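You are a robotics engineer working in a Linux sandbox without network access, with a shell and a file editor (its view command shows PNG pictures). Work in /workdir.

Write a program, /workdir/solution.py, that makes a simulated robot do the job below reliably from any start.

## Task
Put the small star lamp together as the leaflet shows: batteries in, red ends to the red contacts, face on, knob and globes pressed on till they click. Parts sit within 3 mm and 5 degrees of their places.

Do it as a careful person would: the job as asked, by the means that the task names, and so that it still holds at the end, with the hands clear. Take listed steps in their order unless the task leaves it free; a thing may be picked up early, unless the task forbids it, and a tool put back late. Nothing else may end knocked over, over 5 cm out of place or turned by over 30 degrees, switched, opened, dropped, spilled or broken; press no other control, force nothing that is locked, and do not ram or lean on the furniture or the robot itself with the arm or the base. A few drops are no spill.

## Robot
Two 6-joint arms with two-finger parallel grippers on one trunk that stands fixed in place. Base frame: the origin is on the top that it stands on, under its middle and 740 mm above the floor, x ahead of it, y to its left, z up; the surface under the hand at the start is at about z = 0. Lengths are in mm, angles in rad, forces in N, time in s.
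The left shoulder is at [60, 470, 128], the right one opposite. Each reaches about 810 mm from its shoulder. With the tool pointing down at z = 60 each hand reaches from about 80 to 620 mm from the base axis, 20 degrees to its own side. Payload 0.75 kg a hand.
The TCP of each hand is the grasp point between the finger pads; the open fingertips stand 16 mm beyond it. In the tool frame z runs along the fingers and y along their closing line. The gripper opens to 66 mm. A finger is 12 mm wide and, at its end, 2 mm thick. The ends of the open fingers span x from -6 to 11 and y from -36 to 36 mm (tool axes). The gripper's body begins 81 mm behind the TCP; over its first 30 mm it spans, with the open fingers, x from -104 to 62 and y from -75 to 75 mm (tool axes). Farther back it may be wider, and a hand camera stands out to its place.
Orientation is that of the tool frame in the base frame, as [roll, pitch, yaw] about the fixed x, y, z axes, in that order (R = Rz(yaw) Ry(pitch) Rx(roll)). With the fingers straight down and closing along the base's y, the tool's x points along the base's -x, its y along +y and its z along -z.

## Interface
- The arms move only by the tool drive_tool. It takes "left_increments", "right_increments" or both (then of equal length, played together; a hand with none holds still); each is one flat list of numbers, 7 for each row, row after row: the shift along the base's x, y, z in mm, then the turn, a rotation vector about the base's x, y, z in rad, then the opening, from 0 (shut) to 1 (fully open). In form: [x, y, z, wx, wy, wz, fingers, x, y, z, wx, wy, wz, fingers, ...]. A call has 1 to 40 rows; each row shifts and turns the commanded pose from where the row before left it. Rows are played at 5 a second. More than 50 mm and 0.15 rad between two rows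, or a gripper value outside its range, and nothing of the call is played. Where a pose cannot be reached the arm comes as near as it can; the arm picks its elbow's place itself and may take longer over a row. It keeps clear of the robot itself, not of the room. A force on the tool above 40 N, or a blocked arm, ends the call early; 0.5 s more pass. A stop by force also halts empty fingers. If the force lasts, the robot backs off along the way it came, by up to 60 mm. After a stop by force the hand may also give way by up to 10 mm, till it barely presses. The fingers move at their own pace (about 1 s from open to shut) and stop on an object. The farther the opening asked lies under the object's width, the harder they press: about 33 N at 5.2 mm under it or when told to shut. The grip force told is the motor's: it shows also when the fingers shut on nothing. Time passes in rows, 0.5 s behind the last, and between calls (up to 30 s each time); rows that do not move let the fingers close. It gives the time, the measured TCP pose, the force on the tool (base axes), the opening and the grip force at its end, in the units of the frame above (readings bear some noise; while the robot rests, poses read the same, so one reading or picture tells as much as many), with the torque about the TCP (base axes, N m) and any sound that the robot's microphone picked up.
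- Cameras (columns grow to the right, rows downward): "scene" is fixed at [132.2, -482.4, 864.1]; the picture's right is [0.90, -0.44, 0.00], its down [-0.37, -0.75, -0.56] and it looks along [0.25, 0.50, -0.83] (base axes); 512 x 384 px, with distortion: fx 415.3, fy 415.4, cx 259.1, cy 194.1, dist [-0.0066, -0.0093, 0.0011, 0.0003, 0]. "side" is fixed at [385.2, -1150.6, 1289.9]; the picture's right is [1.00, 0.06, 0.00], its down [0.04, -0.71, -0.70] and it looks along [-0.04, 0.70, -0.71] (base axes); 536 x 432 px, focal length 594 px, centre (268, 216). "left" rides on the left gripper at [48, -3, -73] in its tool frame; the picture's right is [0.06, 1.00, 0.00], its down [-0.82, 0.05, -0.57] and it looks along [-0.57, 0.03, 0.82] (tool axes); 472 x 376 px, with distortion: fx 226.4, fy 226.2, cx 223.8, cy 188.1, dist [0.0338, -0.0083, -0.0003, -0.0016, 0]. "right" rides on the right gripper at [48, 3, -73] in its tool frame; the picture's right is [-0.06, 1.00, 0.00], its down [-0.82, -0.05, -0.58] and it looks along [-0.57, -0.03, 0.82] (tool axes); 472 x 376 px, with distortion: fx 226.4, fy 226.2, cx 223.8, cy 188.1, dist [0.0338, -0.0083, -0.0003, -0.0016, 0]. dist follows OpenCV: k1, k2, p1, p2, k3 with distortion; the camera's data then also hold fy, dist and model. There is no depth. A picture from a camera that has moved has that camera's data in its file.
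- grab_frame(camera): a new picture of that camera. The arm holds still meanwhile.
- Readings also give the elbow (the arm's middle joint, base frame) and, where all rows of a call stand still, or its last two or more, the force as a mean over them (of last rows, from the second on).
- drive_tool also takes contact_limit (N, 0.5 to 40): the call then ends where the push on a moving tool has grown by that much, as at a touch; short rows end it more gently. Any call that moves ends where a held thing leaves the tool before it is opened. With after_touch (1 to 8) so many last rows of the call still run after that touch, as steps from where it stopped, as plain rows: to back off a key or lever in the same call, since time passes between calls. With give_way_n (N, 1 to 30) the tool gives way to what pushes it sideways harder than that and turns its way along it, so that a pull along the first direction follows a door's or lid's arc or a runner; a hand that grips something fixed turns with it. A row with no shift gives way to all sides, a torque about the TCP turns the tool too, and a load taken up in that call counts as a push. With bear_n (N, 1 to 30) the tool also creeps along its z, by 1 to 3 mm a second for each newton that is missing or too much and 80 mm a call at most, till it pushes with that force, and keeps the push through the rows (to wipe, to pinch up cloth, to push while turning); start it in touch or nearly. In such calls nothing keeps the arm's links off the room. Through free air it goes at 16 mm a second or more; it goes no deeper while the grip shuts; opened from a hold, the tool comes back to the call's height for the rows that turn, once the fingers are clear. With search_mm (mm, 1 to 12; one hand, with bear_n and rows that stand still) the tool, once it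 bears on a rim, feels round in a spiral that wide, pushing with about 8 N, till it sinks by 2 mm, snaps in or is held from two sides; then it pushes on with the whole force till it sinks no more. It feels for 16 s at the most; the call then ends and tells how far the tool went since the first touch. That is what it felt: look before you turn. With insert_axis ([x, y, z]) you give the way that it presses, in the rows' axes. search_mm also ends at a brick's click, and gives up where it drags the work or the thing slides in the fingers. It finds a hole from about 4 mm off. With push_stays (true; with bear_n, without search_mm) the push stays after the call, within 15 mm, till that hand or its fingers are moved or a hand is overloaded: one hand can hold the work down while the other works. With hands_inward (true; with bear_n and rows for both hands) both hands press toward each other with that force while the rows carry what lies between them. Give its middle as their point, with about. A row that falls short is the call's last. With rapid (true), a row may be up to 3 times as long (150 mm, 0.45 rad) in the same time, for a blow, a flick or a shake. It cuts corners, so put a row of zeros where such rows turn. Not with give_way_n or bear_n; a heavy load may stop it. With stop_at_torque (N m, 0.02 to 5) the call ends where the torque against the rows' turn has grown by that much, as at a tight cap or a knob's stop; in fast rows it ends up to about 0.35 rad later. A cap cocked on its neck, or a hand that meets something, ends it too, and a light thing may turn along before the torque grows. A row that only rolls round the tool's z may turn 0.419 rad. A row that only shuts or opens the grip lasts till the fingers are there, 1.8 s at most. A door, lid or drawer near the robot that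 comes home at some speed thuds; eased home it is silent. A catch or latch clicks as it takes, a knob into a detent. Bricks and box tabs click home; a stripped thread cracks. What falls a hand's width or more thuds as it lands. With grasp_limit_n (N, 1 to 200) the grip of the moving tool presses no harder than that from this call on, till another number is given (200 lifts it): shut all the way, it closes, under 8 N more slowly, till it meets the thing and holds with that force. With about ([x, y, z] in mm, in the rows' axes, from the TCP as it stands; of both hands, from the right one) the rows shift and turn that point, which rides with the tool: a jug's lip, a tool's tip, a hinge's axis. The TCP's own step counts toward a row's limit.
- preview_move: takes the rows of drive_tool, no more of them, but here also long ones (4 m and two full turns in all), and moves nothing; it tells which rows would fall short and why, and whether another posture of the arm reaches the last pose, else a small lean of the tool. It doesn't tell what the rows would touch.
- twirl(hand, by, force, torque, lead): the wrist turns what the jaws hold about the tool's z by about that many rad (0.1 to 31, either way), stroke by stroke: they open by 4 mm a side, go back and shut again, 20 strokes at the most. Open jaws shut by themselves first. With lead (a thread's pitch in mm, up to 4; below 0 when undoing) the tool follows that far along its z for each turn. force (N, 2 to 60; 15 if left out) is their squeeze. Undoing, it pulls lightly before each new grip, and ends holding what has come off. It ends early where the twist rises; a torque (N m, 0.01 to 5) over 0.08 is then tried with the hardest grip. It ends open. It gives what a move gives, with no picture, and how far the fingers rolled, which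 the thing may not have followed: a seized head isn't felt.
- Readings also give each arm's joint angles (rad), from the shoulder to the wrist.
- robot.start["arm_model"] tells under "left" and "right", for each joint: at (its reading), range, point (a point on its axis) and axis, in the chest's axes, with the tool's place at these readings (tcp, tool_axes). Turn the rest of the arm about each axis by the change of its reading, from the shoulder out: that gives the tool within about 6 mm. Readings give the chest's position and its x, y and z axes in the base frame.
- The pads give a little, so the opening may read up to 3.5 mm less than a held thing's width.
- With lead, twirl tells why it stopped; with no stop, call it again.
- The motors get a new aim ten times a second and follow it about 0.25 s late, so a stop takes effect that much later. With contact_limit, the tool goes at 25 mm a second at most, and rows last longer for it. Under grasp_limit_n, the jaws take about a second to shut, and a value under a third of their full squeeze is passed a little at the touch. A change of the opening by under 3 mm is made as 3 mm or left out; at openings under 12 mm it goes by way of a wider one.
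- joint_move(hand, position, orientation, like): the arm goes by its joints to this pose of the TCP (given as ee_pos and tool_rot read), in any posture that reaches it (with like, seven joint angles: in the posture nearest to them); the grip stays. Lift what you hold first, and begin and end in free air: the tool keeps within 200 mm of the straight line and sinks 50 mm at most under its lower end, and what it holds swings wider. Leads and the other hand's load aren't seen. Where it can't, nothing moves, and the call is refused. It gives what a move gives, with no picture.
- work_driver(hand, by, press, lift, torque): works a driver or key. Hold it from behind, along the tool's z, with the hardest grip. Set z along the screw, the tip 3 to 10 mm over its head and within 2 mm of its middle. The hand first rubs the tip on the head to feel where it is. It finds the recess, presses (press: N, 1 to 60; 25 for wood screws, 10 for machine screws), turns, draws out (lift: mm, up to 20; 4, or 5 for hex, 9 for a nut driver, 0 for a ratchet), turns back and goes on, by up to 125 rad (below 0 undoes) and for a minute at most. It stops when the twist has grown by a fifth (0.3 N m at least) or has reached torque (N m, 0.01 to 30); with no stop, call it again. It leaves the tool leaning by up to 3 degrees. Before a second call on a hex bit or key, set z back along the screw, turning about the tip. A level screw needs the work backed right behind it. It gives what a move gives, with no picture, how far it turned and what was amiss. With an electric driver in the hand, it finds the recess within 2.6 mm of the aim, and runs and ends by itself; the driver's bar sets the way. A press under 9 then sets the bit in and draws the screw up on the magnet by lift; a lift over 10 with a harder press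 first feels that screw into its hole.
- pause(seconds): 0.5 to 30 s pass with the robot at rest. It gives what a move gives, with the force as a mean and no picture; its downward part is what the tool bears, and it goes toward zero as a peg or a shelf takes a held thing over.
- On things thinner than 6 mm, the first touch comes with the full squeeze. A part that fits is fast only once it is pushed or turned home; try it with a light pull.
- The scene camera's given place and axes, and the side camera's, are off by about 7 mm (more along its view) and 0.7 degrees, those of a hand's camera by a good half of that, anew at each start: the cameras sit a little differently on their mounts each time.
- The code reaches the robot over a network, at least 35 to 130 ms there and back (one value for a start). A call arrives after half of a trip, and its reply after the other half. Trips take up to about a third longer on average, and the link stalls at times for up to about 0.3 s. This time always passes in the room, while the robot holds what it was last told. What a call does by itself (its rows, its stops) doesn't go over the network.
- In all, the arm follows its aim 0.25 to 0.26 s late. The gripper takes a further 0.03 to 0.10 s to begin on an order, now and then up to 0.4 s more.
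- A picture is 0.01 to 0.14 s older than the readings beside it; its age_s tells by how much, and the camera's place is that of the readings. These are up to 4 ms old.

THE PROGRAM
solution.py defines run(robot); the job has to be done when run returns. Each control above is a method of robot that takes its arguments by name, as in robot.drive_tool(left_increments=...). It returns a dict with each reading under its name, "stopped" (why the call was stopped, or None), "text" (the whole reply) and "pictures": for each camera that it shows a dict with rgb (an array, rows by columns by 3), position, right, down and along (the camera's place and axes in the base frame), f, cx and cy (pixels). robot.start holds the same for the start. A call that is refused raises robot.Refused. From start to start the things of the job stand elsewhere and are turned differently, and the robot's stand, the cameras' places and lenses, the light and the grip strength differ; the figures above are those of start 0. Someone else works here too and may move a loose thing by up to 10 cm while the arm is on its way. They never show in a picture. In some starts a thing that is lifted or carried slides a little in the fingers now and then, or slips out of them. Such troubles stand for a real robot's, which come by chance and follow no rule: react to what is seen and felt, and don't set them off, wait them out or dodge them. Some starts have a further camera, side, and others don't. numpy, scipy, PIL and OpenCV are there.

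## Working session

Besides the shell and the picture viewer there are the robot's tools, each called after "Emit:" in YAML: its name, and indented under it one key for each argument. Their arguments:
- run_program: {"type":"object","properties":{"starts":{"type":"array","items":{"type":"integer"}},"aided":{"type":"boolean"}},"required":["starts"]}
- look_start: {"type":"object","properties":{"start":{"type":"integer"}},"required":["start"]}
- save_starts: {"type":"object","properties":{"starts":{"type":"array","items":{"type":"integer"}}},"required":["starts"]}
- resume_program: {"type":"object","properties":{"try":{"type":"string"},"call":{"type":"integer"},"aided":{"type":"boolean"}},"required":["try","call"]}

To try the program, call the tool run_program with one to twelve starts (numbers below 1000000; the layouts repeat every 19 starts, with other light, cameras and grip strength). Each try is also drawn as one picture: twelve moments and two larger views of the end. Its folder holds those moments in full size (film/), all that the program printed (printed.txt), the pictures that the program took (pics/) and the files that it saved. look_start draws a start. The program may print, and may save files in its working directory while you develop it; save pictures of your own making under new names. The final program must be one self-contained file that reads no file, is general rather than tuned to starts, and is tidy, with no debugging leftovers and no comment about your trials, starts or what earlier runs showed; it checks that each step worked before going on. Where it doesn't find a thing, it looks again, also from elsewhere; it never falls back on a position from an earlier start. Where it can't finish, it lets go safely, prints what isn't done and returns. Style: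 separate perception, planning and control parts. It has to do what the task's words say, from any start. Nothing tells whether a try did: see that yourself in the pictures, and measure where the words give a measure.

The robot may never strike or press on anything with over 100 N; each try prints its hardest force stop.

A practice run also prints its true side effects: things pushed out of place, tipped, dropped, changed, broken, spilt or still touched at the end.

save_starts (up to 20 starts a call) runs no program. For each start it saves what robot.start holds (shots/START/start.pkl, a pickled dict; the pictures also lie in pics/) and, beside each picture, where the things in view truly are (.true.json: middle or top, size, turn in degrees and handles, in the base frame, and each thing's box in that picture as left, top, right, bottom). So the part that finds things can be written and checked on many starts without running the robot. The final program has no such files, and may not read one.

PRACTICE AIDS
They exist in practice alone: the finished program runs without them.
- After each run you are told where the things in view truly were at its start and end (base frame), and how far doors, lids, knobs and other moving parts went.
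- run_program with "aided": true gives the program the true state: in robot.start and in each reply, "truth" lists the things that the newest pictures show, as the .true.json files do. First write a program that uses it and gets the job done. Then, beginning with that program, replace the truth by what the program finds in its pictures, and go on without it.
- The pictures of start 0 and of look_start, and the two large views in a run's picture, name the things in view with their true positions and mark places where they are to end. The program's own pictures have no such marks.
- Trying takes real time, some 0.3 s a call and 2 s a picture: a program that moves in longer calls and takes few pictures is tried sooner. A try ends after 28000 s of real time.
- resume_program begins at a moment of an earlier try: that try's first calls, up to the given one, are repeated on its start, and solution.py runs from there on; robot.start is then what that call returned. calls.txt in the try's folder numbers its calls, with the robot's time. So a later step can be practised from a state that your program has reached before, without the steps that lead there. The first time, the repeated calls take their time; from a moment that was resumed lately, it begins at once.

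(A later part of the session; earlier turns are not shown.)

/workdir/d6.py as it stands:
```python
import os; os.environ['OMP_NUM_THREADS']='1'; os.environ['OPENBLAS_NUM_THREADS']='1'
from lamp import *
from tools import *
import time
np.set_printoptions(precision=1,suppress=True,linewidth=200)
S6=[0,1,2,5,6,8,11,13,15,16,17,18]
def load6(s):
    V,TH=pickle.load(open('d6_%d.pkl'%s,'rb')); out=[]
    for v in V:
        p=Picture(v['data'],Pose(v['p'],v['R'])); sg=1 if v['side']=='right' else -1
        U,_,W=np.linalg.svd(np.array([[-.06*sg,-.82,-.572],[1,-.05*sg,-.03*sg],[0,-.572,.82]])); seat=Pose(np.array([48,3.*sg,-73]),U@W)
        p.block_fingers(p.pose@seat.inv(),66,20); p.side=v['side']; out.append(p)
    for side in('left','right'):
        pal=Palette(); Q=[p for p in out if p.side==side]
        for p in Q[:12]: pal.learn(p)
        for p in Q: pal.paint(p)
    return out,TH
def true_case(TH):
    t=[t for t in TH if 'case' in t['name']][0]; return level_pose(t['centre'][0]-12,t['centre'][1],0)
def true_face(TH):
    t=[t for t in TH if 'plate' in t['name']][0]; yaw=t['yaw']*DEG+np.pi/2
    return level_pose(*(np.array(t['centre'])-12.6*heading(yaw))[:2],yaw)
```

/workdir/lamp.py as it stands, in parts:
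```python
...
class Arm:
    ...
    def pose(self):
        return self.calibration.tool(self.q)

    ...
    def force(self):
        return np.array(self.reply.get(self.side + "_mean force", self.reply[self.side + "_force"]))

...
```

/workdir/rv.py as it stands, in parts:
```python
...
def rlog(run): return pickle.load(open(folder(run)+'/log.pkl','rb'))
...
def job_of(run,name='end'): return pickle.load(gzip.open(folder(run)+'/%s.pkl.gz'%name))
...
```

```bash
cd /workdir && cat src/e_find.py
```

```text
# ======================================================================
# Perception: finding the things
# ======================================================================

RED, BLUE, BRASS, WHITE, GREY, WOOD = range(6)      # the layers of a picture's paint
LEAST_SCORE, SURE_SCORE = 0.1, 0.23                 # of a find that counts at all, and of a sure one
CLEAR_OUTLINE = 0.35                                # enough to tell that a part is still in its place
ROUGH_SPREAD = np.array([15, 15, 15, 0.08, 0.08, 0.08])
WORKSPACE = np.array([[-70.0, -620, 0], [700, 620, 0]])


class Palette:
    """Learns the table's hue at each brightness for one camera, and tells colours against it.

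    A layer of paint is 1 where a pixel has that colour, -1 where it hasn't, and 0 where glare
    has washed all colour out.
    """

    def __init__(self):
        self.samples = np.zeros((0, 3))

    @staticmethod
    def _on_table(picture, image):
        pixels = picture.project(ground_grid((30, -500), (600, 560), 8))
        return sample(image, pixels[picture.open_at(pixels)])

    def learn(self, picture):
        if len(self.samples) < 80000:
            self.samples = np.vstack([self.samples, self._on_table(picture, picture.hues())])

    def _table_hues(self, brightness):
        warmth, level = self.samples[:, 0] - self.samples[:, 1], self.samples[:, 2]
        wood = self.samples[(level > 5.2) | (warmth > 0.5 * np.percentile(warmth, 80))]
        bins = {level: wood[np.abs(wood[:, 2] - level) < 0.06, :2] for level in np.arange(3.9, 5.6, 0.06)}
        bins = {level: np.median(hues, 0) for level, hues in bins.items() if len(hues) > 20}
        return [np.interp(brightness, list(bins), hues) for hues in np.transpose(list(bins.values()))]

    def paint(self, picture):
        hues = picture.hues()
        level = hues[..., 2]
        redder, bluer = np.moveaxis(hues[..., :2], -1, 0) - self._table_hues(level)
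        gain = np.interp(level, [5.05, 5.33, 5.49, 5.57], [1, 0.75, 0.4, 0.25])
        cooler = bluer - redder
        wood = (cooler < 0.11) & (np.abs(redder - 0.01) < 0.11) & (bluer > -0.22)
        seen = self._on_table(picture, np.float32(np.dstack([level, wood])))
        seen = seen[seen[:, 1] > 0.9, 0]
        shade = min(np.percentile(seen, 30), 5.0) if len(seen) > 50 else 4.8
        layers = np.dstack([ramp((redder + 0.62 * bluer) / gain, 0.12, 0.3) * (redder > 0.03),
                            ramp(cooler / np.interp(level, [4.4, 4.9, 5.3, 5.5], [0.6, 0.4, 0.18, 0.1]), 1, 1.4),
                            ramp(-bluer / gain, 0.1, 0.28) * (bluer < -0.06),
                            ramp(level - shade, 0.05, 0.25) * (np.abs(redder) < 0.2) * (np.abs(bluer - 0.05) < 0.3),
                            ramp(cooler / gain, 0.1, 0.25) * (cooler / gain < 0.9),
                            wood])
        picture.paint = np.uint8(127.5 + 127 * (layers - (1 - layers) * ramp(level, 5.5, 5.3)[..., None]))


def view_worth(picture, points):
    """How good a picture is for these points: near, from above and unblocked."""
    sight = picture.pose.p - points
    distance = np.linalg.norm(sight, axis=-1)
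    return picture.sees(points) * np.clip(sight[..., 2] / distance, 0, 1) ** 4 * (250 / distance) ** 2


def best_views(pictures, point, radius, count=4):
    around = circles(point, radius, 6)[0]
    worths = [np.mean(view_worth(picture, around)) * picture.sees(around).mean() ** 2 for picture in pictures]
    return [pictures[k] for k in np.argsort(worths)[::-1][:count] if worths[k] > 0.02 or len(pictures) == 1]


class Mosaic:
    """The pictures' paint and edge directions, laid on a level plane and averaged."""

    def __init__(self, pictures, low, high, z, cell=1.5):
        self.cell, self.points = cell, ground_grid(low, high, cell, z)
        size = self.points.shape[:2]
        total, paint, edges = np.full(size, 0.02), np.zeros((*size, 6), np.float32), np.zeros(size, np.complex64)
        for picture in pictures:
            rows, columns = np.nonzero(view_worth(picture, self.points[::8, ::8]) > 0.04)
            if len(rows) == 0:
                continue
            window = tuple(slice(max(8 * line.min() - 8, 0), 8 * line.max() + 8) for line in (rows, columns))
            pixels = picture.project(self.points[window])
            worth = cv2.erode(np.float32(view_worth(picture, self.points[window])), np.ones((3, 3)))
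            hues = sample(picture.hues(), pixels)
            slope = (cv2.Sobel(hues, -1, 0, 1) + 1j * cv2.Sobel(hues, -1, 1, 0)) * np.float32([0.09, 0.09, 0.125])
            doubled = np.sum(slope ** 2, -1)
            edges[window] += worth * doubled / (np.abs(doubled) + 0.03 ** 2)
            paint[window] += worth[..., None] * picture.paint_at(pixels)
            total[window] += worth
        self.paint, self.edges = np.moveaxis(paint / total[..., None], -1, 0), edges / total

    def patch(self, reach, yaw=0.0):
        """The cells round a point, in axes that are turned by yaw."""
        half = int(reach / self.cell + 1) * self.cell
        return ground_grid((-half, -half), (half + 0.1, half + 0.1), self.cell) @ spin(2, yaw)

    @staticmethod
    def mean(layer, mask):
        return cv2.filter2D(np.float32(layer), -1, np.float32(mask / np.abs(mask).sum()))

    def match(self, outline):
        """How well the edges round each cell follow an outline, given by its normals' doubled angles."""
        outline = np.complex64(outline / np.abs(outline).sum())
        return sum(cv2.filter2D(np.float32(part(self.edges)), -1, part(outline).copy()) for part in (np.real, np.imag))

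    def outline(self, beyond, width):
        """The same for an outline that is given by the distance beyond it over a patch."""
        slope = np.gradient(beyond)
        return self.match(np.exp(2j * np.arctan2(slope[1], slope[0]) - np.square(beyond / width)))

    def peaks(self, scores, least, spacing, most):
        """The places and layers of the highest values in a stack of scores, and not too many in one place."""
        scores, found = np.array(scores), []
        best = scores.max(0)
        while len(found) < most and best.max() > least:
            i, j = np.unravel_index(best.argmax(), best.shape)
            found.append((self.points[i, j], scores[:, i, j].argmax()))
            distance = apart(self.points, self.points[i, j])
            best[distance < spacing] = -np.inf
            best[distance < 3 * spacing] *= 0.7
        return found


def colour_share(pictures, pose, skin, layer, ball=0.0):
    """How far the skin (points and normals) shows in this colour, from 0 to 1; a ball may hide it."""
    points, normals, values = pose(skin[0]), skin[1] @ pose.R.T, [np.zeros(0)]
    for picture in pictures:
        sight, inward = unit(picture.pose.p - points), pose.p - points
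        hidden = (np.sum(inward * sight, 1) > 0) & (np.linalg.norm(np.cross(inward, sight), axis=1) < ball)
        shown = picture.sees(points) & (np.sum(sight * normals, 1) > 0.3) & ~hidden
        values.append(picture.paint_at(picture.project(points[shown]))[:, layer])
    values = np.concatenate(values)
    return np.maximum(values, 0).sum() / (np.abs(values).sum() + 0.05 * len(values) + 1)


def drum_skin(radius, heights, axes=np.eye(3), lid=None):
    points = circles(np.outer(heights, Z), radius, 18)[0]
    normals = unit(points * [1, 1, 0])
    if lid is not None:
        top = np.vstack([circles(lid * Z, radius * share, 9)[0] for share in (0.3, 0.7)])
        points, normals = np.vstack([points, top]), np.vstack([normals, np.tile(Z, (len(top), 1))])
    return points @ axes.T, normals @ axes.T


BLUE_SKIN = drum_skin(BATTERY_RADIUS, np.arange(-22, 10, 5), spin(1, np.pi / 2))
RED_SKIN = drum_skin(BATTERY_RADIUS, (15, 18.5, 22), spin(1, np.pi / 2))
KNOB_SKIN = drum_skin(KNOB_RADIUS, (-4, 0, 4), lid=KNOB_HALF)
KNOB_HALO = circles(np.outer((-5, 5), Z), 17, 12)[0], np.tile(Z, (24, 1))
CAP_SKIN = drum_skin(CAP_RADIUS, (-13, -15.5, -18))
BALL_SKIN = (lambda ways: (BALL_RADIUS * ways, ways))(unit(drum_skin(1, (-0.3, 0.3, 1, 3))[0]))


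def judge_battery(pictures, pose):
    return min(colour_share(pictures, pose, BLUE_SKIN, BLUE), colour_share(pictures, pose, RED_SKIN, RED))


def judge_knob(pictures, pose):
    return colour_share(pictures, pose, KNOB_SKIN, RED) * (1 - colour_share(pictures, pose, KNOB_HALO, RED))


def stray_brass(picture, pose):
    """How clearly, from 0 to 1, a cap shows beside a globe's ball where by this pose there is none."""
    sight = unit(pose.p - picture.pose.p)
    ring = pose.p + np.stack([circles(0 * Z, radius, 36)[0] for radius in (15.3, 16.8, 18.3)]) @ righting(Z, sight).T
    aside = np.linalg.norm(np.cross(ring - pose(-16 * Z), sight), axis=-1) > CAP_RADIUS + 5
    paint = picture.paint_at(picture.project(ring)).clip(0)
    brass = paint[..., BRASS] * (1 - paint[..., WHITE]) * aside * picture.sees(ring)      # glare has a yellow fringe
    return ndimage.uniform_filter1d(brass.mean(0), 4, mode="wrap").max()


def judge_globe(pictures, pose):
    """By the ball's white and height, and by the cap: it has to show where the ball doesn't hide it, and only there."""
    in_view = max(ramp(unit(picture.pose.p - pose.p) @ pose.R[:, 2], 0.85, 0.55) for picture in pictures)
    brass = colour_share(pictures, pose, CAP_SKIN, BRASS, BALL_RADIUS + 1)
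    bare = ramp(np.mean([stray_brass(picture, pose) for picture in pictures]), 0.5, 0.15)
    height = align(pictures, ball_shape, pose, [6, 6, 6, 1e-3, 1e-3, 1e-3], (6,)).pose.p[2]
    return (colour_share(pictures, pose, BALL_SKIN, WHITE) * ramp(abs(height - pose.p[2]), 5.5, 3)
            * (0.7 + in_view * (0.7 * brass - 0.4)) * max(bare, in_view * brass))


@dataclass(eq=False)
class Part:
    kind: str
    pose: Pose
    score: float = 1.0      # by its edges and its colours; 1 where a hand has put it
    outline: float = 1.0    # by its edges alone

    @property
    def lying(self):
        return self.kind == "globe" and self.pose.R[2, 2] < 0.8

    @property
    def floor(self):
        """The height of what it rests on."""
        return self.pose.p[2] - (BALL_RADIUS if self.lying else KINDS[self.kind].rest)


def lying_globe(point, cap_bearing):
    return Pose(np.array(point, float), spin(2, cap_bearing) @ spin(1, -GLOBE_TILT))


def own_spread(pose, shifts, turns):
    """A spread for align, from one along the base's axes and one about the thing's own."""
    return np.r_[np.sqrt(np.square(pose.R.T) @ np.square(shifts)), turns] + 1e-3


def measure(part, pictures, spread=(2.5, 2.5, 1.2), reaches=(6,)):
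    """Fits a part that rests about there, and scores it by its edges and colours."""
    kind, pose = part.kind, part.pose
    turns = {"battery": [0, 0.03, 0.1], "face": [0.01, 0.01, 0.04]}.get(kind, [0.15, 0.02, 0] if part.lying else [0] * 3)
    pictures = best_views(pictures, pose.p, 22)
    if not pictures:
        return Part(kind, pose, 0.0, 0.0)
    fit = align(pictures, KINDS[kind].shape, pose, own_spread(pose, spread, turns), reaches)
    judge = {"battery": judge_battery, "knob": judge_knob, "globe": judge_globe}.get(kind)
    likeness = judge(pictures, fit.pose) if judge else ramp(fit.share, 0.4, 0.6)
    outline = fit.strength * ramp(fit.count / len(pictures), 6, 16) * ramp(fit.pose.p[2] - pose.p[2], -4, -1.5)
    found = Part(kind, fit.pose, outline * likeness, outline)
    if found.floor < 2.2:
        found.pose = found.pose.shifted(-found.floor * Z)
    return found


def battery_guesses(pictures, low, high, floor):
    mosaic = Mosaic(pictures, low, high, floor + BATTERY_RADIUS + 3)
    yaws, scores = np.arange(24) * 15 * DEG, []
    for yaw in yaws:
        x, y, _ = np.moveaxis(mosaic.patch(30, yaw), -1, 0)
        inside, beside = np.abs(y) < 6, np.abs(np.abs(y) - 13) < 3
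        blue, red = (mosaic.mean(mosaic.paint[layer], along & inside)
                     - mosaic.mean(np.maximum(mosaic.paint[layer], 0), along & beside)
                     for layer, along in ((BLUE, (x > -24) & (x < 11)), (RED, (x > 13) & (x < 24))))
        scores.append(np.minimum(blue, red) + 0.2 * (blue + red))
    return [level_pose(*p[:2], yaws[k], floor + BATTERY_RADIUS) for p, k in mosaic.peaks(scores, 0.03, 6, 10)]


def knob_guesses(pictures, low, high, floor):
    mosaic = Mosaic(pictures, low, high, floor + KNOB_HALF + 3)
    radius = np.linalg.norm(mosaic.patch(24), axis=-1)
    score = (mosaic.mean(mosaic.paint[RED], radius < 8)
             - 2 * mosaic.mean(np.maximum(mosaic.paint[RED], 0), np.abs(radius - 19) < 3))
    return [level_pose(*p[:2], 0, floor + KNOB_HALF) for p, _ in mosaic.peaks([score], 0.03, 4, 12)]


def globe_guesses(pictures, low, high, floor):
    mosaic = Mosaic(pictures, low, high, floor + BALL_RADIUS)
    beyond = np.linalg.norm(mosaic.patch(19), axis=-1) - BALL_RADIUS
    ball = mosaic.outline(beyond - 0.4, 1.7) + 0.3 * (mosaic.mean(mosaic.paint[WHITE], beyond < -3) - 1)
    yaws, caps = np.arange(24) * 15 * DEG, []
    for yaw in yaws:
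        x, y, _ = np.abs(np.moveaxis(mosaic.patch(24, yaw) - 16 * X, -1, 0))
        outline = np.exp(2j * yaw) * (1.0 * ((np.abs(x - 5) < 1.2) & (y < 7)) - ((x < 4) & (np.abs(y - 9) < 1.2)))
        caps.append(mosaic.mean(mosaic.paint[BRASS], (x < 4) & (y < 8)) + 0.7 * mosaic.match(outline))
    return ([lying_globe(p, yaws[k]) for p, k in mosaic.peaks(ball + 0.4 * np.array(caps), 0.08, 6, 40)]
            + [level_pose(*p[:2], 0, floor + CAP_END) for p, _ in mosaic.peaks([ball], 0.12, 6, 12)])


def star_guesses(mosaic, star):
    yaws, scores = np.arange(-36, 36, 3) * DEG, []
    for yaw in yaws:
        beyond = star_distance(mosaic.patch(150, yaw), star)
        bands = 1.0 * ((beyond < 0) & (beyond > -20)) - ((beyond > 4) & (beyond < 22))
        scores.append(mosaic.mean(mosaic.paint[GREY], bands) + mosaic.outline(beyond, 4))
    return [level_pose(*p[:2], yaws[k]) for p, k in mosaic.peaks(scores, 0.3, 100, 3)]


def find_star(name, pictures, centre, radius, rough=False):
    """The fit of the open case, the loose face or the closed lamp, or None.

    With rough, the thing or the camera may be off by some degrees.
    """
    star, top, shape, mark, lift = {"case": (CASE_STAR, CASE_TOP - 5, case_shape, holder_shape, 0),
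                                    "face": (FACE_STAR, FACE_TOP, face_shape, ring_shape, 0),
                                    "lamp": (FACE_STAR, FACE_TOP, lamp_shape, ring_shape, CASE_TOP)}[name]
    spread, reaches, seeds = (ROUGH_SPREAD, (14, 8, 4), 4) if rough else ([5, 5, 1, 0.003, 0.003, 0.05], (8, 4), 1)
    for guess in star_guesses(Mosaic(pictures, centre - radius - 150, centre + radius + 150, top + lift, 3), star):
        views = best_views(pictures, guess.p, 100, 3)
        fit = max((align(views, shape, guess, spread, reaches, seed) for seed in range(seeds)), key=lambda f: f.share)
        if fit.share > 0.47 and fit.count > 120:
            pose = max((fit.pose @ level_pose(0, 0, k * 72 * DEG) for k in range(5)),
                       key=lambda p: align(views, mark, p.shifted(lift * Z), [0.3] * 3 + [1e-3] * 3).strength)
            return align(views, shape, pose, spread)
    return None


def sight_case(picture, case):
    """The fit of the case in a picture whose camera is known only roughly, or None."""
    for scale, reaches in ((0.4, (14, 8, 4)), (1, (24, 14, 8, 4))):
        fit = max((align([picture], case_shape, case, scale * ROUGH_SPREAD, reaches, seed) for seed in range(3)),
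                  key=lambda fit: fit.share)
        if fit.share > 0.6:
            return fit
    fit = find_star("case", [picture], case.p, 80, rough=True)
    return fit if fit and fit.share > 0.6 and abs(wrap(fit.pose.yaw - case.yaw)) < 0.5 else None


def find_card(pictures, centre, radius):
    """The pose of the batteries' card, which has nearly the table's colour, or None."""
    mosaic = Mosaic(pictures, centre - radius - 50, centre + radius + 50, CARD_HALF[2], 2.5)
    yaws = np.arange(30) * 6 * DEG
    scores = [mosaic.outline(beyond, 2.5) + 0.15 * mosaic.mean(mosaic.paint[WOOD], beyond < 0)
              for beyond in (card_distance(mosaic.patch(60, yaw)) for yaw in yaws)]
    fits = [align(best_views(pictures, p, 45), card_shape, level_pose(*p[:2], yaws[k]), [3, 3, 0.3, 1e-3, 1e-3, 0.06], (6,))
            for p, k in mosaic.peaks(scores, 0.25, 20, 4)]
    fits = [fit for fit in fits if fit.share > 0.65 and fit.count > 90]
    return max(fits, key=lambda fit: fit.share).pose if fits else None


def find_parts(kind, pictures, centre, radius, floor=0.0):
    """The parts of a kind that rest at this height round a point, best first."""
    if kind == "face":
        fit = find_star(kind, pictures, centre, radius)
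        return [Part(kind, fit.pose, fit.strength)] if fit else []
    guesses = {"battery": battery_guesses, "knob": knob_guesses, "globe": globe_guesses}[kind]
    low, high = np.maximum(centre - radius - 30, WORKSPACE[0]), np.minimum(centre + radius + 30, WORKSPACE[1])
    found = [measure(Part(kind, pose), pictures) for pose in guesses(pictures, low, high, floor)
             if apart(pose.p, centre) < radius]
    parts = []
    for part in sorted(found, key=lambda part: -part.score * (1 if part.lying else 0.75)):
        afloat = part.lying and part.floor > floor + CARD_HALF[2] + 1
        if part.score > LEAST_SCORE and not afloat and not any(overlap(part, other) for other in parts):
            parts.append(part)
    return [best_turned(part, pictures) if part.lying else part for part in parts]


def best_turned(globe, pictures):
    """The best fit of a lying globe, among those with its cap a little to either side."""
    others = [Part("globe", lying_globe(globe.pose.p, bearing(-globe.pose.R[:, 2]) + swing)) for swing in (-0.5, 0, 0.5)]
    return max([globe] + [measure(other, pictures) for other in others], key=lambda part: part.score)


def overlap(one, other):
    """Whether two finds take up the same room, so that only one of them can be true."""
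    a, b = (part.pose(KINDS[part.kind].balls[:, :3]) for part in (one, other))
    reach = KINDS[one.kind].balls[:, 3:] + KINDS[other.kind].balls[:, 3]
    return bool((np.linalg.norm(a[:, None] - b, axis=-1) < 0.7 * reach).any())


def red_contact(pictures, case, holder):
    """The direction, in the case's frame, from a battery holder's middle to its red contact."""
    def redness(way):
        plate = case([holder + [x, 26.5 * way, z] for x in (-4, 0, 4) for z in (0, 3, 6)])
        return sum(picture.paint_at(picture.project(plate))[:, RED].mean() for picture in views)

    views = best_views(pictures, case.p, 40, 8)
    return max((-1, 1), key=redness) * Y


def track(part, picture):
    """The part as a close picture shows it near its place, or None."""
    again = measure(part, [picture], (4, 4, 0.3), (14, 8, 5))
    found = [again]
    if part.kind != "face" or again.score < LEAST_SCORE:
        found += find_parts(part.kind, [picture], part.pose.p, 110 if part.kind == "face" else 30, part.floor)
    return max((other for other in found if overlap(other, part) and other.score > LEAST_SCORE),
               key=lambda other: other.score * (1.25 if other is again else 1),
               default=again if again.outline > CLEAR_OUTLINE and part.score > SURE_SCORE else None)


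def without_load(picture, kind, pose):
    """The picture with a held part masked out."""
    picture = picture.moved(picture.pose)
    picture.free = picture.free.copy()
    if kind == "face":
        corners = star_corners(FACE_STAR)
        pieces = [np.vstack([corners[[k - 1, k, k + 1]], -corners[k] / 4]) for k in range(0, 10, 2)]
        pieces = [np.vstack([piece, piece + FACE_TOP * Z]) for piece in pieces]
        pieces += [circles([post + 8 * Z, post + COLLAR_TOP * Z], COLLAR_RADIUS, 10)[0] for post in POSTS]
    else:
        pieces = [np.vstack([ball[:3] + ball[3] * unit(list(itertools.product((-1, 0, 1), repeat=3)))
                             for ball in KINDS[kind].balls])]
    for piece in pieces:
        picture.block(picture.project(pose(piece)), 5)
    return picture


def in_hand(picture, tool, kind, held, loose):
    """Fits a held part. Unless loose, it is taken to be at the height that it was taken at."""
    turns = {"battery": [0, 0.08, 0.08], "face": [0.04, 0.04, 0.04]}.get(kind, [0, 0, 0])
    spread = own_spread(tool @ held, [2.5, 2.5, 2.5] if loose else [1.5, 1.5, 0.15], turns)
    fit = max((align([picture], KINDS[kind].shape, tool @ held, spread, reaches) for reaches in ((), (6,), (18, 10, 5))),
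              key=lambda fit: fit.strength)
    return tool.inv() @ fit.pose, fit.share


def slide_in_hand(picture, tool, kind, seen):
    """The step by which a held part has slid since it was last seen; none while its old outline still fits."""
    now, share = in_hand(picture, tool, kind, seen, loose=True)
    still = align([picture], KINDS[kind].shape, tool @ seen, [0.15] * 3 + [0.002] * 3).share
    step = seen.step_to(now)
    across = np.linalg.norm(np.cross(tool.R @ step[:3], unit(tool(seen.p) - picture.pose.p)))
    return step * (share > max(0.35, 2 * still) and (across > 0.4 or np.linalg.norm(step[3:]) > 0.7 * DEG))
```

```bash
cd /workdir && cat u5.py u1.py devrun.py drops.py ctx.sh; ls runs | tail -30
```

```text
import sys
from rv import *
np.set_printoptions(precision=2,suppress=True,linewidth=200)
# settle steps: 4-row calls whose rows 2..4 are still, preceding a 'settle' line
allr=[]; fin=[]
for f in sorted(glob.glob('/workdir/runs/0*/trace.txt')):
    run=f.split('/')[-2]
    if not any(run.startswith(a) for a in sys.argv[1:]): continue
    job=job_of(run); log=rlog(run)['log']; D={n:(name,kw,r) for n,name,kw,r in log}
    for l in open(f):
        w=l.split()
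        if w[1]!='settle': continue
        n=int(w[0]); e=np.array(l.split('[')[1].split(']')[0].split(),float)
        side='left' if 'left_increments' in D[n][1] else 'right'; k=0
        while D[n-k][0]=='drive_tool' and side+'_increments' in D[n-k][1] and len(D[n-k][1][side+'_increments'])==28 and not np.any(np.reshape(D[n-k][1][side+'_increments'],(-1,7))[1:,:6]): k+=1
        arm=[x for x in job.arms if x.side==side][0]
        if 'left_ee_pos' not in D[n][2]: continue
        arm.reply=D[n][2]; fin.append((k,np.hypot(*e[:2]),e[2],apart(arm.pose.p,arm.kin.shoulder),run,n))
fin=sorted(fin,key=lambda r:-np.hypot(r[1],r[2]))
print(len(fin),np.bincount([r[0] for r in fin]))
for r in [r for r in fin if r[0]>=7][:25]: print('%d %.1f %.1f R%d %s %d'%r)
R=np.array([r[:4] for r in fin])
for lo in range(250,750,70): s=(R[:,3]>lo)&(R[:,3]<=lo+70); print(lo,s.sum(),R[s,0].mean().round(1),(R[s,0]>=7).mean().round(2))
import sys
from rv import *
np.set_printoptions(precision=1,suppress=True,linewidth=200)
run=sys.argv[1]; a,b=int(sys.argv[2]),int(sys.argv[3])
job=job_of(run)
for n,name,kw,r in rlog(run)['log']:
    if a<=n<=b and 'time_s' in r and 'left_ee_pos' in r:
        s='left' if 'left_increments' in kw or kw.get('camera')=='left' else 'right'
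        arm=[x for x in job.arms if x.side==s][0]; arm.reply=r
        inc=np.array(kw.get(s+'_increments',[0.]*7)).reshape(-1,7)
        print(n,name[:5],s[0],len(inc),inc[:,:3].sum(0),'g%.2f'%inc[-1,6],'| t%.1f'%r['time_s'],arm.pose.p,'F',arm.force,'w',arm.width,r[s+'_gripper_force'],r.get('heard') or '',(r.get('stopped') or '')[:60])
"""dev wrapper: traces the job and keeps what is needed to look at it afterwards"""
import os; os.environ['OMP_NUM_THREADS']='1'; os.environ['OPENBLAS_NUM_THREADS']='1'
import sys,pickle,time,traceback,resource,builtins,shutil,importlib.util
import numpy as np
np.set_printoptions(precision=1,suppress=True,linewidth=200)
shutil.copy('/workdir/lamp.py','lamp.py'); sys.path.insert(0,os.getcwd())
import lamp
from lamp import *
class Rec:
    def __init__(s,robot): s._r=robot; s.start=robot.start; s.Refused=robot.Refused; s.n=0; s.log=[]; s.last=None
    def __getattr__(s,n):
        f=getattr(s._r,n)
        def g(**kw):
            r=f(**kw); s.n+=1; s.last=r; s.log.append((s.n,n,kw,{k:v for k,v in r.items() if k!='pictures'}))
            if r.get('stopped') or r.get('heard') or (n=='preview_move' and 'every row' not in r['text']): T('  !',n,r.get('stopped'),r.get('heard'),r['text'][:300] if n=='preview_move' else '')
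            return r
        return g
R=None; F=None; LOOKS=[]
def T(*a): print(R.n,*a,file=F,flush=True)
def ang(R_): return '%d/%d'%(bearing(-R_[:,0])/DEG,lean(R_)/DEG)
def pp(p): return '%s(%d,%d,%.1f %s%.2f)'%(p.kind[0],*p.pose.p,'L ' if p.lying else '',p.score) if p else 'None'
def hook(owner,name,before=None,after=None):
    f=getattr(owner,name)
    def g(*a,**k):
        if before: before(*a,**k)
        r=f(*a,**k)
        if after: after(r,*a,**k)
        return r
    setattr(owner,name,g)
def dump_job(job,name):
    keep=[(a.robot,a.last_picture,a.reply) for a in job.arms]
    for a in job.arms: a.robot=None; a.last_picture=None; a.reply={k:v for k,v in a.reply.items() if k!='pictures'}
    import gzip; pickle.dump(job,gzip.open(name,'wb',1))
    for a,k in zip(job.arms,keep): a.robot,a.last_picture,a.reply=k
def play(robot,stop=None,saved=None,tweak=None):
    global R,F
    R=Rec(robot); F=open('trace.txt','w'); t0=time.time()
    said=[]
    def say(*a):
        T('>>',*a); t=' '.join(map(str,a))
        if said.count(t)<2: builtins.print(R.n,t)
        said.append(t)
    lamp.print=say
    hook(Arm,'look',after=lambda r,a:LOOKS.append(dict(n=R.n,side=a.side,p=r.pose.p,R=r.pose.R,q=r.joints,tool=(a.pose.p,a.pose.R),width=a.width,margin=a.mask_margin,data={k:v for k,v in r.data.items() if k!='rgb'})))
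    hook(lamp,'sight_case',after=lambda r,*a:T('  sight %.2f'%(r.share if r else 0)))
    hook(Job,'calibrate',after=lambda r,j:T('calibrated',j.scene.case.p,[(len(a.calibration.sightings),float(np.sqrt((a.calibration.misses(a.calibration.terms,j.scene.case)**2).mean(1)).max().round(1))) for a in j.arms]))
    def surveyed(r,j,c,rad,*a):
        T('survey',c,rad,*map(pp,j.scene.parts)); dump_job(j,'survey%d.pkl.gz'%j.surveys)
        if stop=='survey': raise SystemExit
    hook(Job,'survey',after=surveyed)
    hook(Job,'make',before=lambda j,m:T('MOVE',pp(m.part),m.grip.arm.side,ang(m.grip.tool.R),'o%d c%.1f'%(m.grip.opening,m.grip.cost),'-> SEAT' if m.seat else '-> put',m.goal.p,ang((m.goal@m.grip.held.inv()).R),'c%.1f'%m.cost))
    hook(lamp,'track',after=lambda r,p,pic:T('  track',pp(r),r.pose.p-p.pose.p if r else ''))
    m0=lamp.measure
    def measure(part,pics,*a):
        r=m0(part,pics,*a)
        if sys._getframe(1).f_code.co_name in('pick','seat_battery','inspect','check_seats'): T('  measure',pp(r),r.pose.p-part.pose.p)
        return r
    lamp.measure=measure
    hook(lamp,'in_hand',after=lambda r,pic,tool,kind,held,loose:T('  hand','loose' if loose else 'tight',r[0].p,r[0].p-held.p,held.step_to(r[0])[3:]/DEG,'%.2f'%r[1]))
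    hook(lamp,'slide_in_hand',after=lambda r,*a:T('  SLID',r[:3],r[3:]/DEG) if r.any() else None)
    a0=lamp.align
    def align(pics,shape,pose,*a,**k):
        r=a0(pics,shape,pose,*a,**k)
        if sys._getframe(2).f_code.co_name=='follow_lamp': T('  lamp',r.pose.p-pose.p,'%.1f %.2f %d'%(wrap(r.pose.yaw-pose.yaw)/DEG,r.share,r.count))
        return r
    lamp.align=align
    hook(Arm,'settle',after=lambda r,a,P,**k:T('  settle',P.step_to(a.pose)[:3],(P.step_to(a.pose)[3:]/DEG)))
    hook(Arm,'set_fingers',after=lambda r,a,o:T('  fingers',o,a.width) if o==0 else None)
    hook(Arm,'press',after=lambda r,a,h,t:T('  press above %.1f'%r,a.snapped))
    hook(Planner,'route',after=lambda r,pl,a,*x:T('  route',a.side,None if r is None else len(r)) if r is None or len(r)>2 else None)
    job=None if saved else Job(R)
    if saved:
        import gzip; job=pickle.load(gzip.open(saved))
        for a in job.arms:
            a.robot=R; a.reply=R.start; a.aim=a._resting_aim(); a.grip=min(1.0,a.width/FULL_OPENING); a.look()
    try:
        if tweak: tweak(job)
        job.run()
    except SystemExit: pass
    except Exception: say(traceback.format_exc()[-1500:])
    finally:
        pickle.dump(dict(log=R.log,looks=LOOKS),open('log.pkl','wb')); dump_job(job,'end.pkl.gz')
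        u=resource.getrusage(resource.RUSAGE_SELF); builtins.print('calls',R.n,'pics',len(LOOKS),'cpu %d'%u.ru_utime,'real %d'%(time.time()-t0),'MB',u.ru_maxrss//1024)
import sys; sys.path.insert(0,'/workdir')
import devrun, numpy as np
from devrun import *
def dropper(kind,places,order):
    def tweak(job):
        job.ORDER=order; ins=Job.insert; left=list(places)
        def insert(j,seat,goal):
            if seat.kind==kind and left:
                x,y,z,yaw=left.pop(0); arm=j.load.grip.arm
                g=Pose(j.scene.case.p+[x,y,z],spin(2,yaw*DEG)@goal.R)
                j.travel(arm,j.aim_for(g)); arm.grip=min(1,arm.width/66+0.3); arm._play([],3); arm.set_fingers(0)
                devrun.T('DROP',x,y,z,yaw); raise Setback('dropped on purpose')
            return ins(j,seat,goal)
        Job.insert=insert
    return tweak
#!/bin/bash
# ctx.sh run from to
awk -v a=$2 -v b=$3 '$1>=a && $1<=b' runs/$1/trace.txt | grep -v "hand loose\|lamp \[\|measure\|sight" | cut -c1-${4:-170}
018_start29
018_start30
018_start31
018_start32
019_start33
019_start34
019_start35
019_start36
019_start37
019_start38
019_start40
020_start36
021_start36
022_start36
023_start34
024_start41
024_start42
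024_start43
024_start44
024_start45
024_start46
024_start55
025_start47
025_start48
025_start49
025_start50
025_start51
025_start52
025_start65
026_start48
```

```bash
cd /workdir && cat > u6.py <<'E'
import sys
from rv import *
np.set_printoptions(precision=1,suppress=True,linewidth=200)
# per settle try: height error, upward force, wind-up of the aim
out=[]
for f in sorted(glob.glob('/workdir/runs/0*/trace.txt')):
    run=f.split('/')[-2]
    if not any(run.startswith(a) for a in sys.argv[1:]): continue
    job=job_of(run); log=rlog(run)['log']; D={n:(name,kw,r) for n,name,kw,r in log}
    for l in open(f):
        w=l.split()
        if w[1]!='settle': continue
        n=int(w[0]); e=np.array(l.split('[')[1].split(']')[0].split(),float)
        side='left' if 'left_increments' in D[n][1] else 'right'; k=0
        while D[n-k][0]=='drive_tool' and side+'_increments' in D[n-k][1] and len(D[n-k][1][side+'_increments'])==28 and not np.any(np.reshape(D[n-k][1][side+'_increments'],(-1,7))[1:,:6]): k+=1
        arm=[x for x in job.arms if x.side==side][0]
        if 'left_ee_pos' not in D[n][2]: continue
        arm.reply=D[n][2]; zend=arm.pose.p[2]-e[2]
        for m in range(n-k,n+1):
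            if 'left_ee_pos' not in D[m][2]: continue
            arm.reply=D[m][2]; out.append((arm.pose.p[2]-zend,arm.force[2],np.hypot(*arm.force[:2]),zend,run,m))
A=np.array([o[:4] for o in out]); print(len(A),np.percentile(A[:,1],[0,1,10,50,90,99,100]),np.percentile(A[:,0],[0,1,10,50,90,99,100]))
for o in sorted(out,key=lambda o:-o[1])[:30]: print('dz %.1f Fz %.1f Fxy %.1f z %.0f %s %d'%o)
print()
for o in sorted(out,key=lambda o:-o[0])[:15]: print('dz %.1f Fz %.1f Fxy %.1f z %.0f %s %d'%o)
E
python3 u6.py 024 025; grep -n "stopp\|force" runs/026_start48/trace.txt | head
```

```text
1507 [-5.2 -3.2 -2.1  1.5  2.6 10.8 15.8] [-5.5 -2.9 -1.1  0.1  1.4  3.4  8. ]
dz 1.4 Fz 15.8 Fxy 4.4 z 26 025_start51 572
dz 1.4 Fz 15.8 Fxy 1.8 z 26 025_start51 571
dz 1.4 Fz 14.3 Fxy 3.1 z 27 024_start41 457
dz 2.7 Fz 14.1 Fxy 1.2 z 37 024_start44 194
dz 1.4 Fz 13.7 Fxy 2.7 z 26 025_start51 570
dz 1.3 Fz 12.9 Fxy 2.1 z 27 024_start41 456
dz 2.9 Fz 12.9 Fxy 2.8 z 40 024_start41 135
dz 2.0 Fz 12.9 Fxy 0.5 z 37 025_start50 128
dz 1.4 Fz 12.6 Fxy 3.4 z 26 025_start51 569
dz 1.5 Fz 12.6 Fxy 1.1 z 27 024_start41 458
dz 0.6 Fz 12.2 Fxy 0.3 z 27 025_start48 343
dz 0.8 Fz 11.7 Fxy 2.4 z 27 025_start49 394
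dz 1.6 Fz 11.5 Fxy 2.2 z 26 025_start51 568
dz 2.5 Fz 11.2 Fxy 0.8 z 37 024_start44 193
dz 2.8 Fz 10.9 Fxy 3.3 z 40 024_start41 134
dz 0.8 Fz 10.8 Fxy 1.5 z 27 025_start49 395
dz 0.8 Fz 10.8 Fxy 0.4 z 27 025_start49 396
dz 2.6 Fz 10.5 Fxy 2.7 z 37 024_start44 192
dz 0.7 Fz 10.4 Fxy 0.1 z 27 025_start48 342
dz 0.7 Fz 10.3 Fxy 5.8 z 26 025_start48 633
dz 3.5 Fz 10.3 Fxy 1.0 z 40 024_start41 128
dz 1.4 Fz 10.2 Fxy 2.0 z 27 024_start41 453
dz 1.7 Fz 10.2 Fxy 2.8 z 37 025_start65 177
dz 4.0 Fz 10.1 Fxy 1.2 z 37 025_start50 127
dz 1.9 Fz 10.1 Fxy 0.5 z 36 024_start46 124
dz 1.4 Fz 9.9 Fxy 2.4 z 27 024_start41 455
dz 0.8 Fz 9.7 Fxy 4.1 z 26 025_start48 632
dz 1.0 Fz 9.7 Fxy 1.2 z 27 025_start49 393
dz 0.8 Fz 9.6 Fxy 0.2 z 27 025_start48 341
dz 4.1 Fz 9.4 Fxy 0.1 z 40 024_start41 127

dz 8.0 Fz -0.6 Fxy 7.6 z 93 024_start45 325
dz 5.0 Fz -2.3 Fxy 5.1 z 24 025_start47 352
dz 4.7 Fz -4.4 Fxy 0.7 z 89 024_start44 233
dz 4.6 Fz 0.9 Fxy 9.7 z 94 024_start41 317
dz 4.1 Fz 8.6 Fxy 2.1 z 37 025_start50 126
dz 4.1 Fz 9.4 Fxy 0.1 z 40 024_start41 127
dz 4.1 Fz -2.1 Fxy 2.3 z 53 025_start49 133
dz 4.0 Fz 10.1 Fxy 1.2 z 37 025_start50 127
dz 3.9 Fz 1.9 Fxy 0.4 z 20 024_start42 253
dz 3.7 Fz -2.3 Fxy 6.3 z 24 025_start47 348
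dz 3.6 Fz 7.4 Fxy 5.4 z 40 024_start41 129
dz 3.6 Fz 2.1 Fxy 2.2 z 72 024_start41 267
dz 3.5 Fz -2.5 Fxy 2.3 z 31 024_start41 636
dz 3.5 Fz 10.3 Fxy 1.0 z 40 024_start41 128
dz 3.4 Fz 9.1 Fxy 1.3 z 40 024_start41 133
33:80   ! drive_tool stopped in row 3 (right hand): the force on the tool passed its limit at 43 N (the readings are from after the stop); the commanded pose is now the measured one None 
34:80 >> the right arm was stopped: stopped in row 3 (right hand): the force on the tool passed its limit at 43 N (the readings are from after the stop); the commanded pose is now the measured one
63:156   ! drive_tool stopped in row 2 (right hand): the force on the tool passed its limit at 44 N (the readings are from after the stop); the commanded pose is now the measured one None 
64:156 >> the right arm was stopped: stopped in row 2 (right hand): the force on the tool passed its limit at 44 N (the readings are from after the stop); the commanded pose is now the measured one
69:170   ! drive_tool stopped in row 4 (right hand): the force on the tool passed its limit at 40 N (the readings are from after the stop); the commanded pose is now the measured one None 
70:170 >> the right arm was stopped: stopped in row 4 (right hand): the force on the tool passed its limit at 40 N (the readings are from after the stop); the commanded pose is now the measured one
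89:211   ! drive_tool stopped in row 3 (left hand): the held thing left the tool; the commanded pose is now the measured one None 
90:211 >> the left arm was stopped: stopped in row 3 (left hand): the held thing left the tool; the commanded pose is now the measured one
110:274   ! drive_tool stopped in row 3 (right hand): the force on the tool passed its limit at 40 N (the readings are from after the stop); the commanded pose is now the measured one None 
111:274 >> the right arm was stopped: stopped in row 3 (right hand): the force on the tool passed its limit at 40 N (the readings are from after the stop); the commanded pose is now the measured one
```

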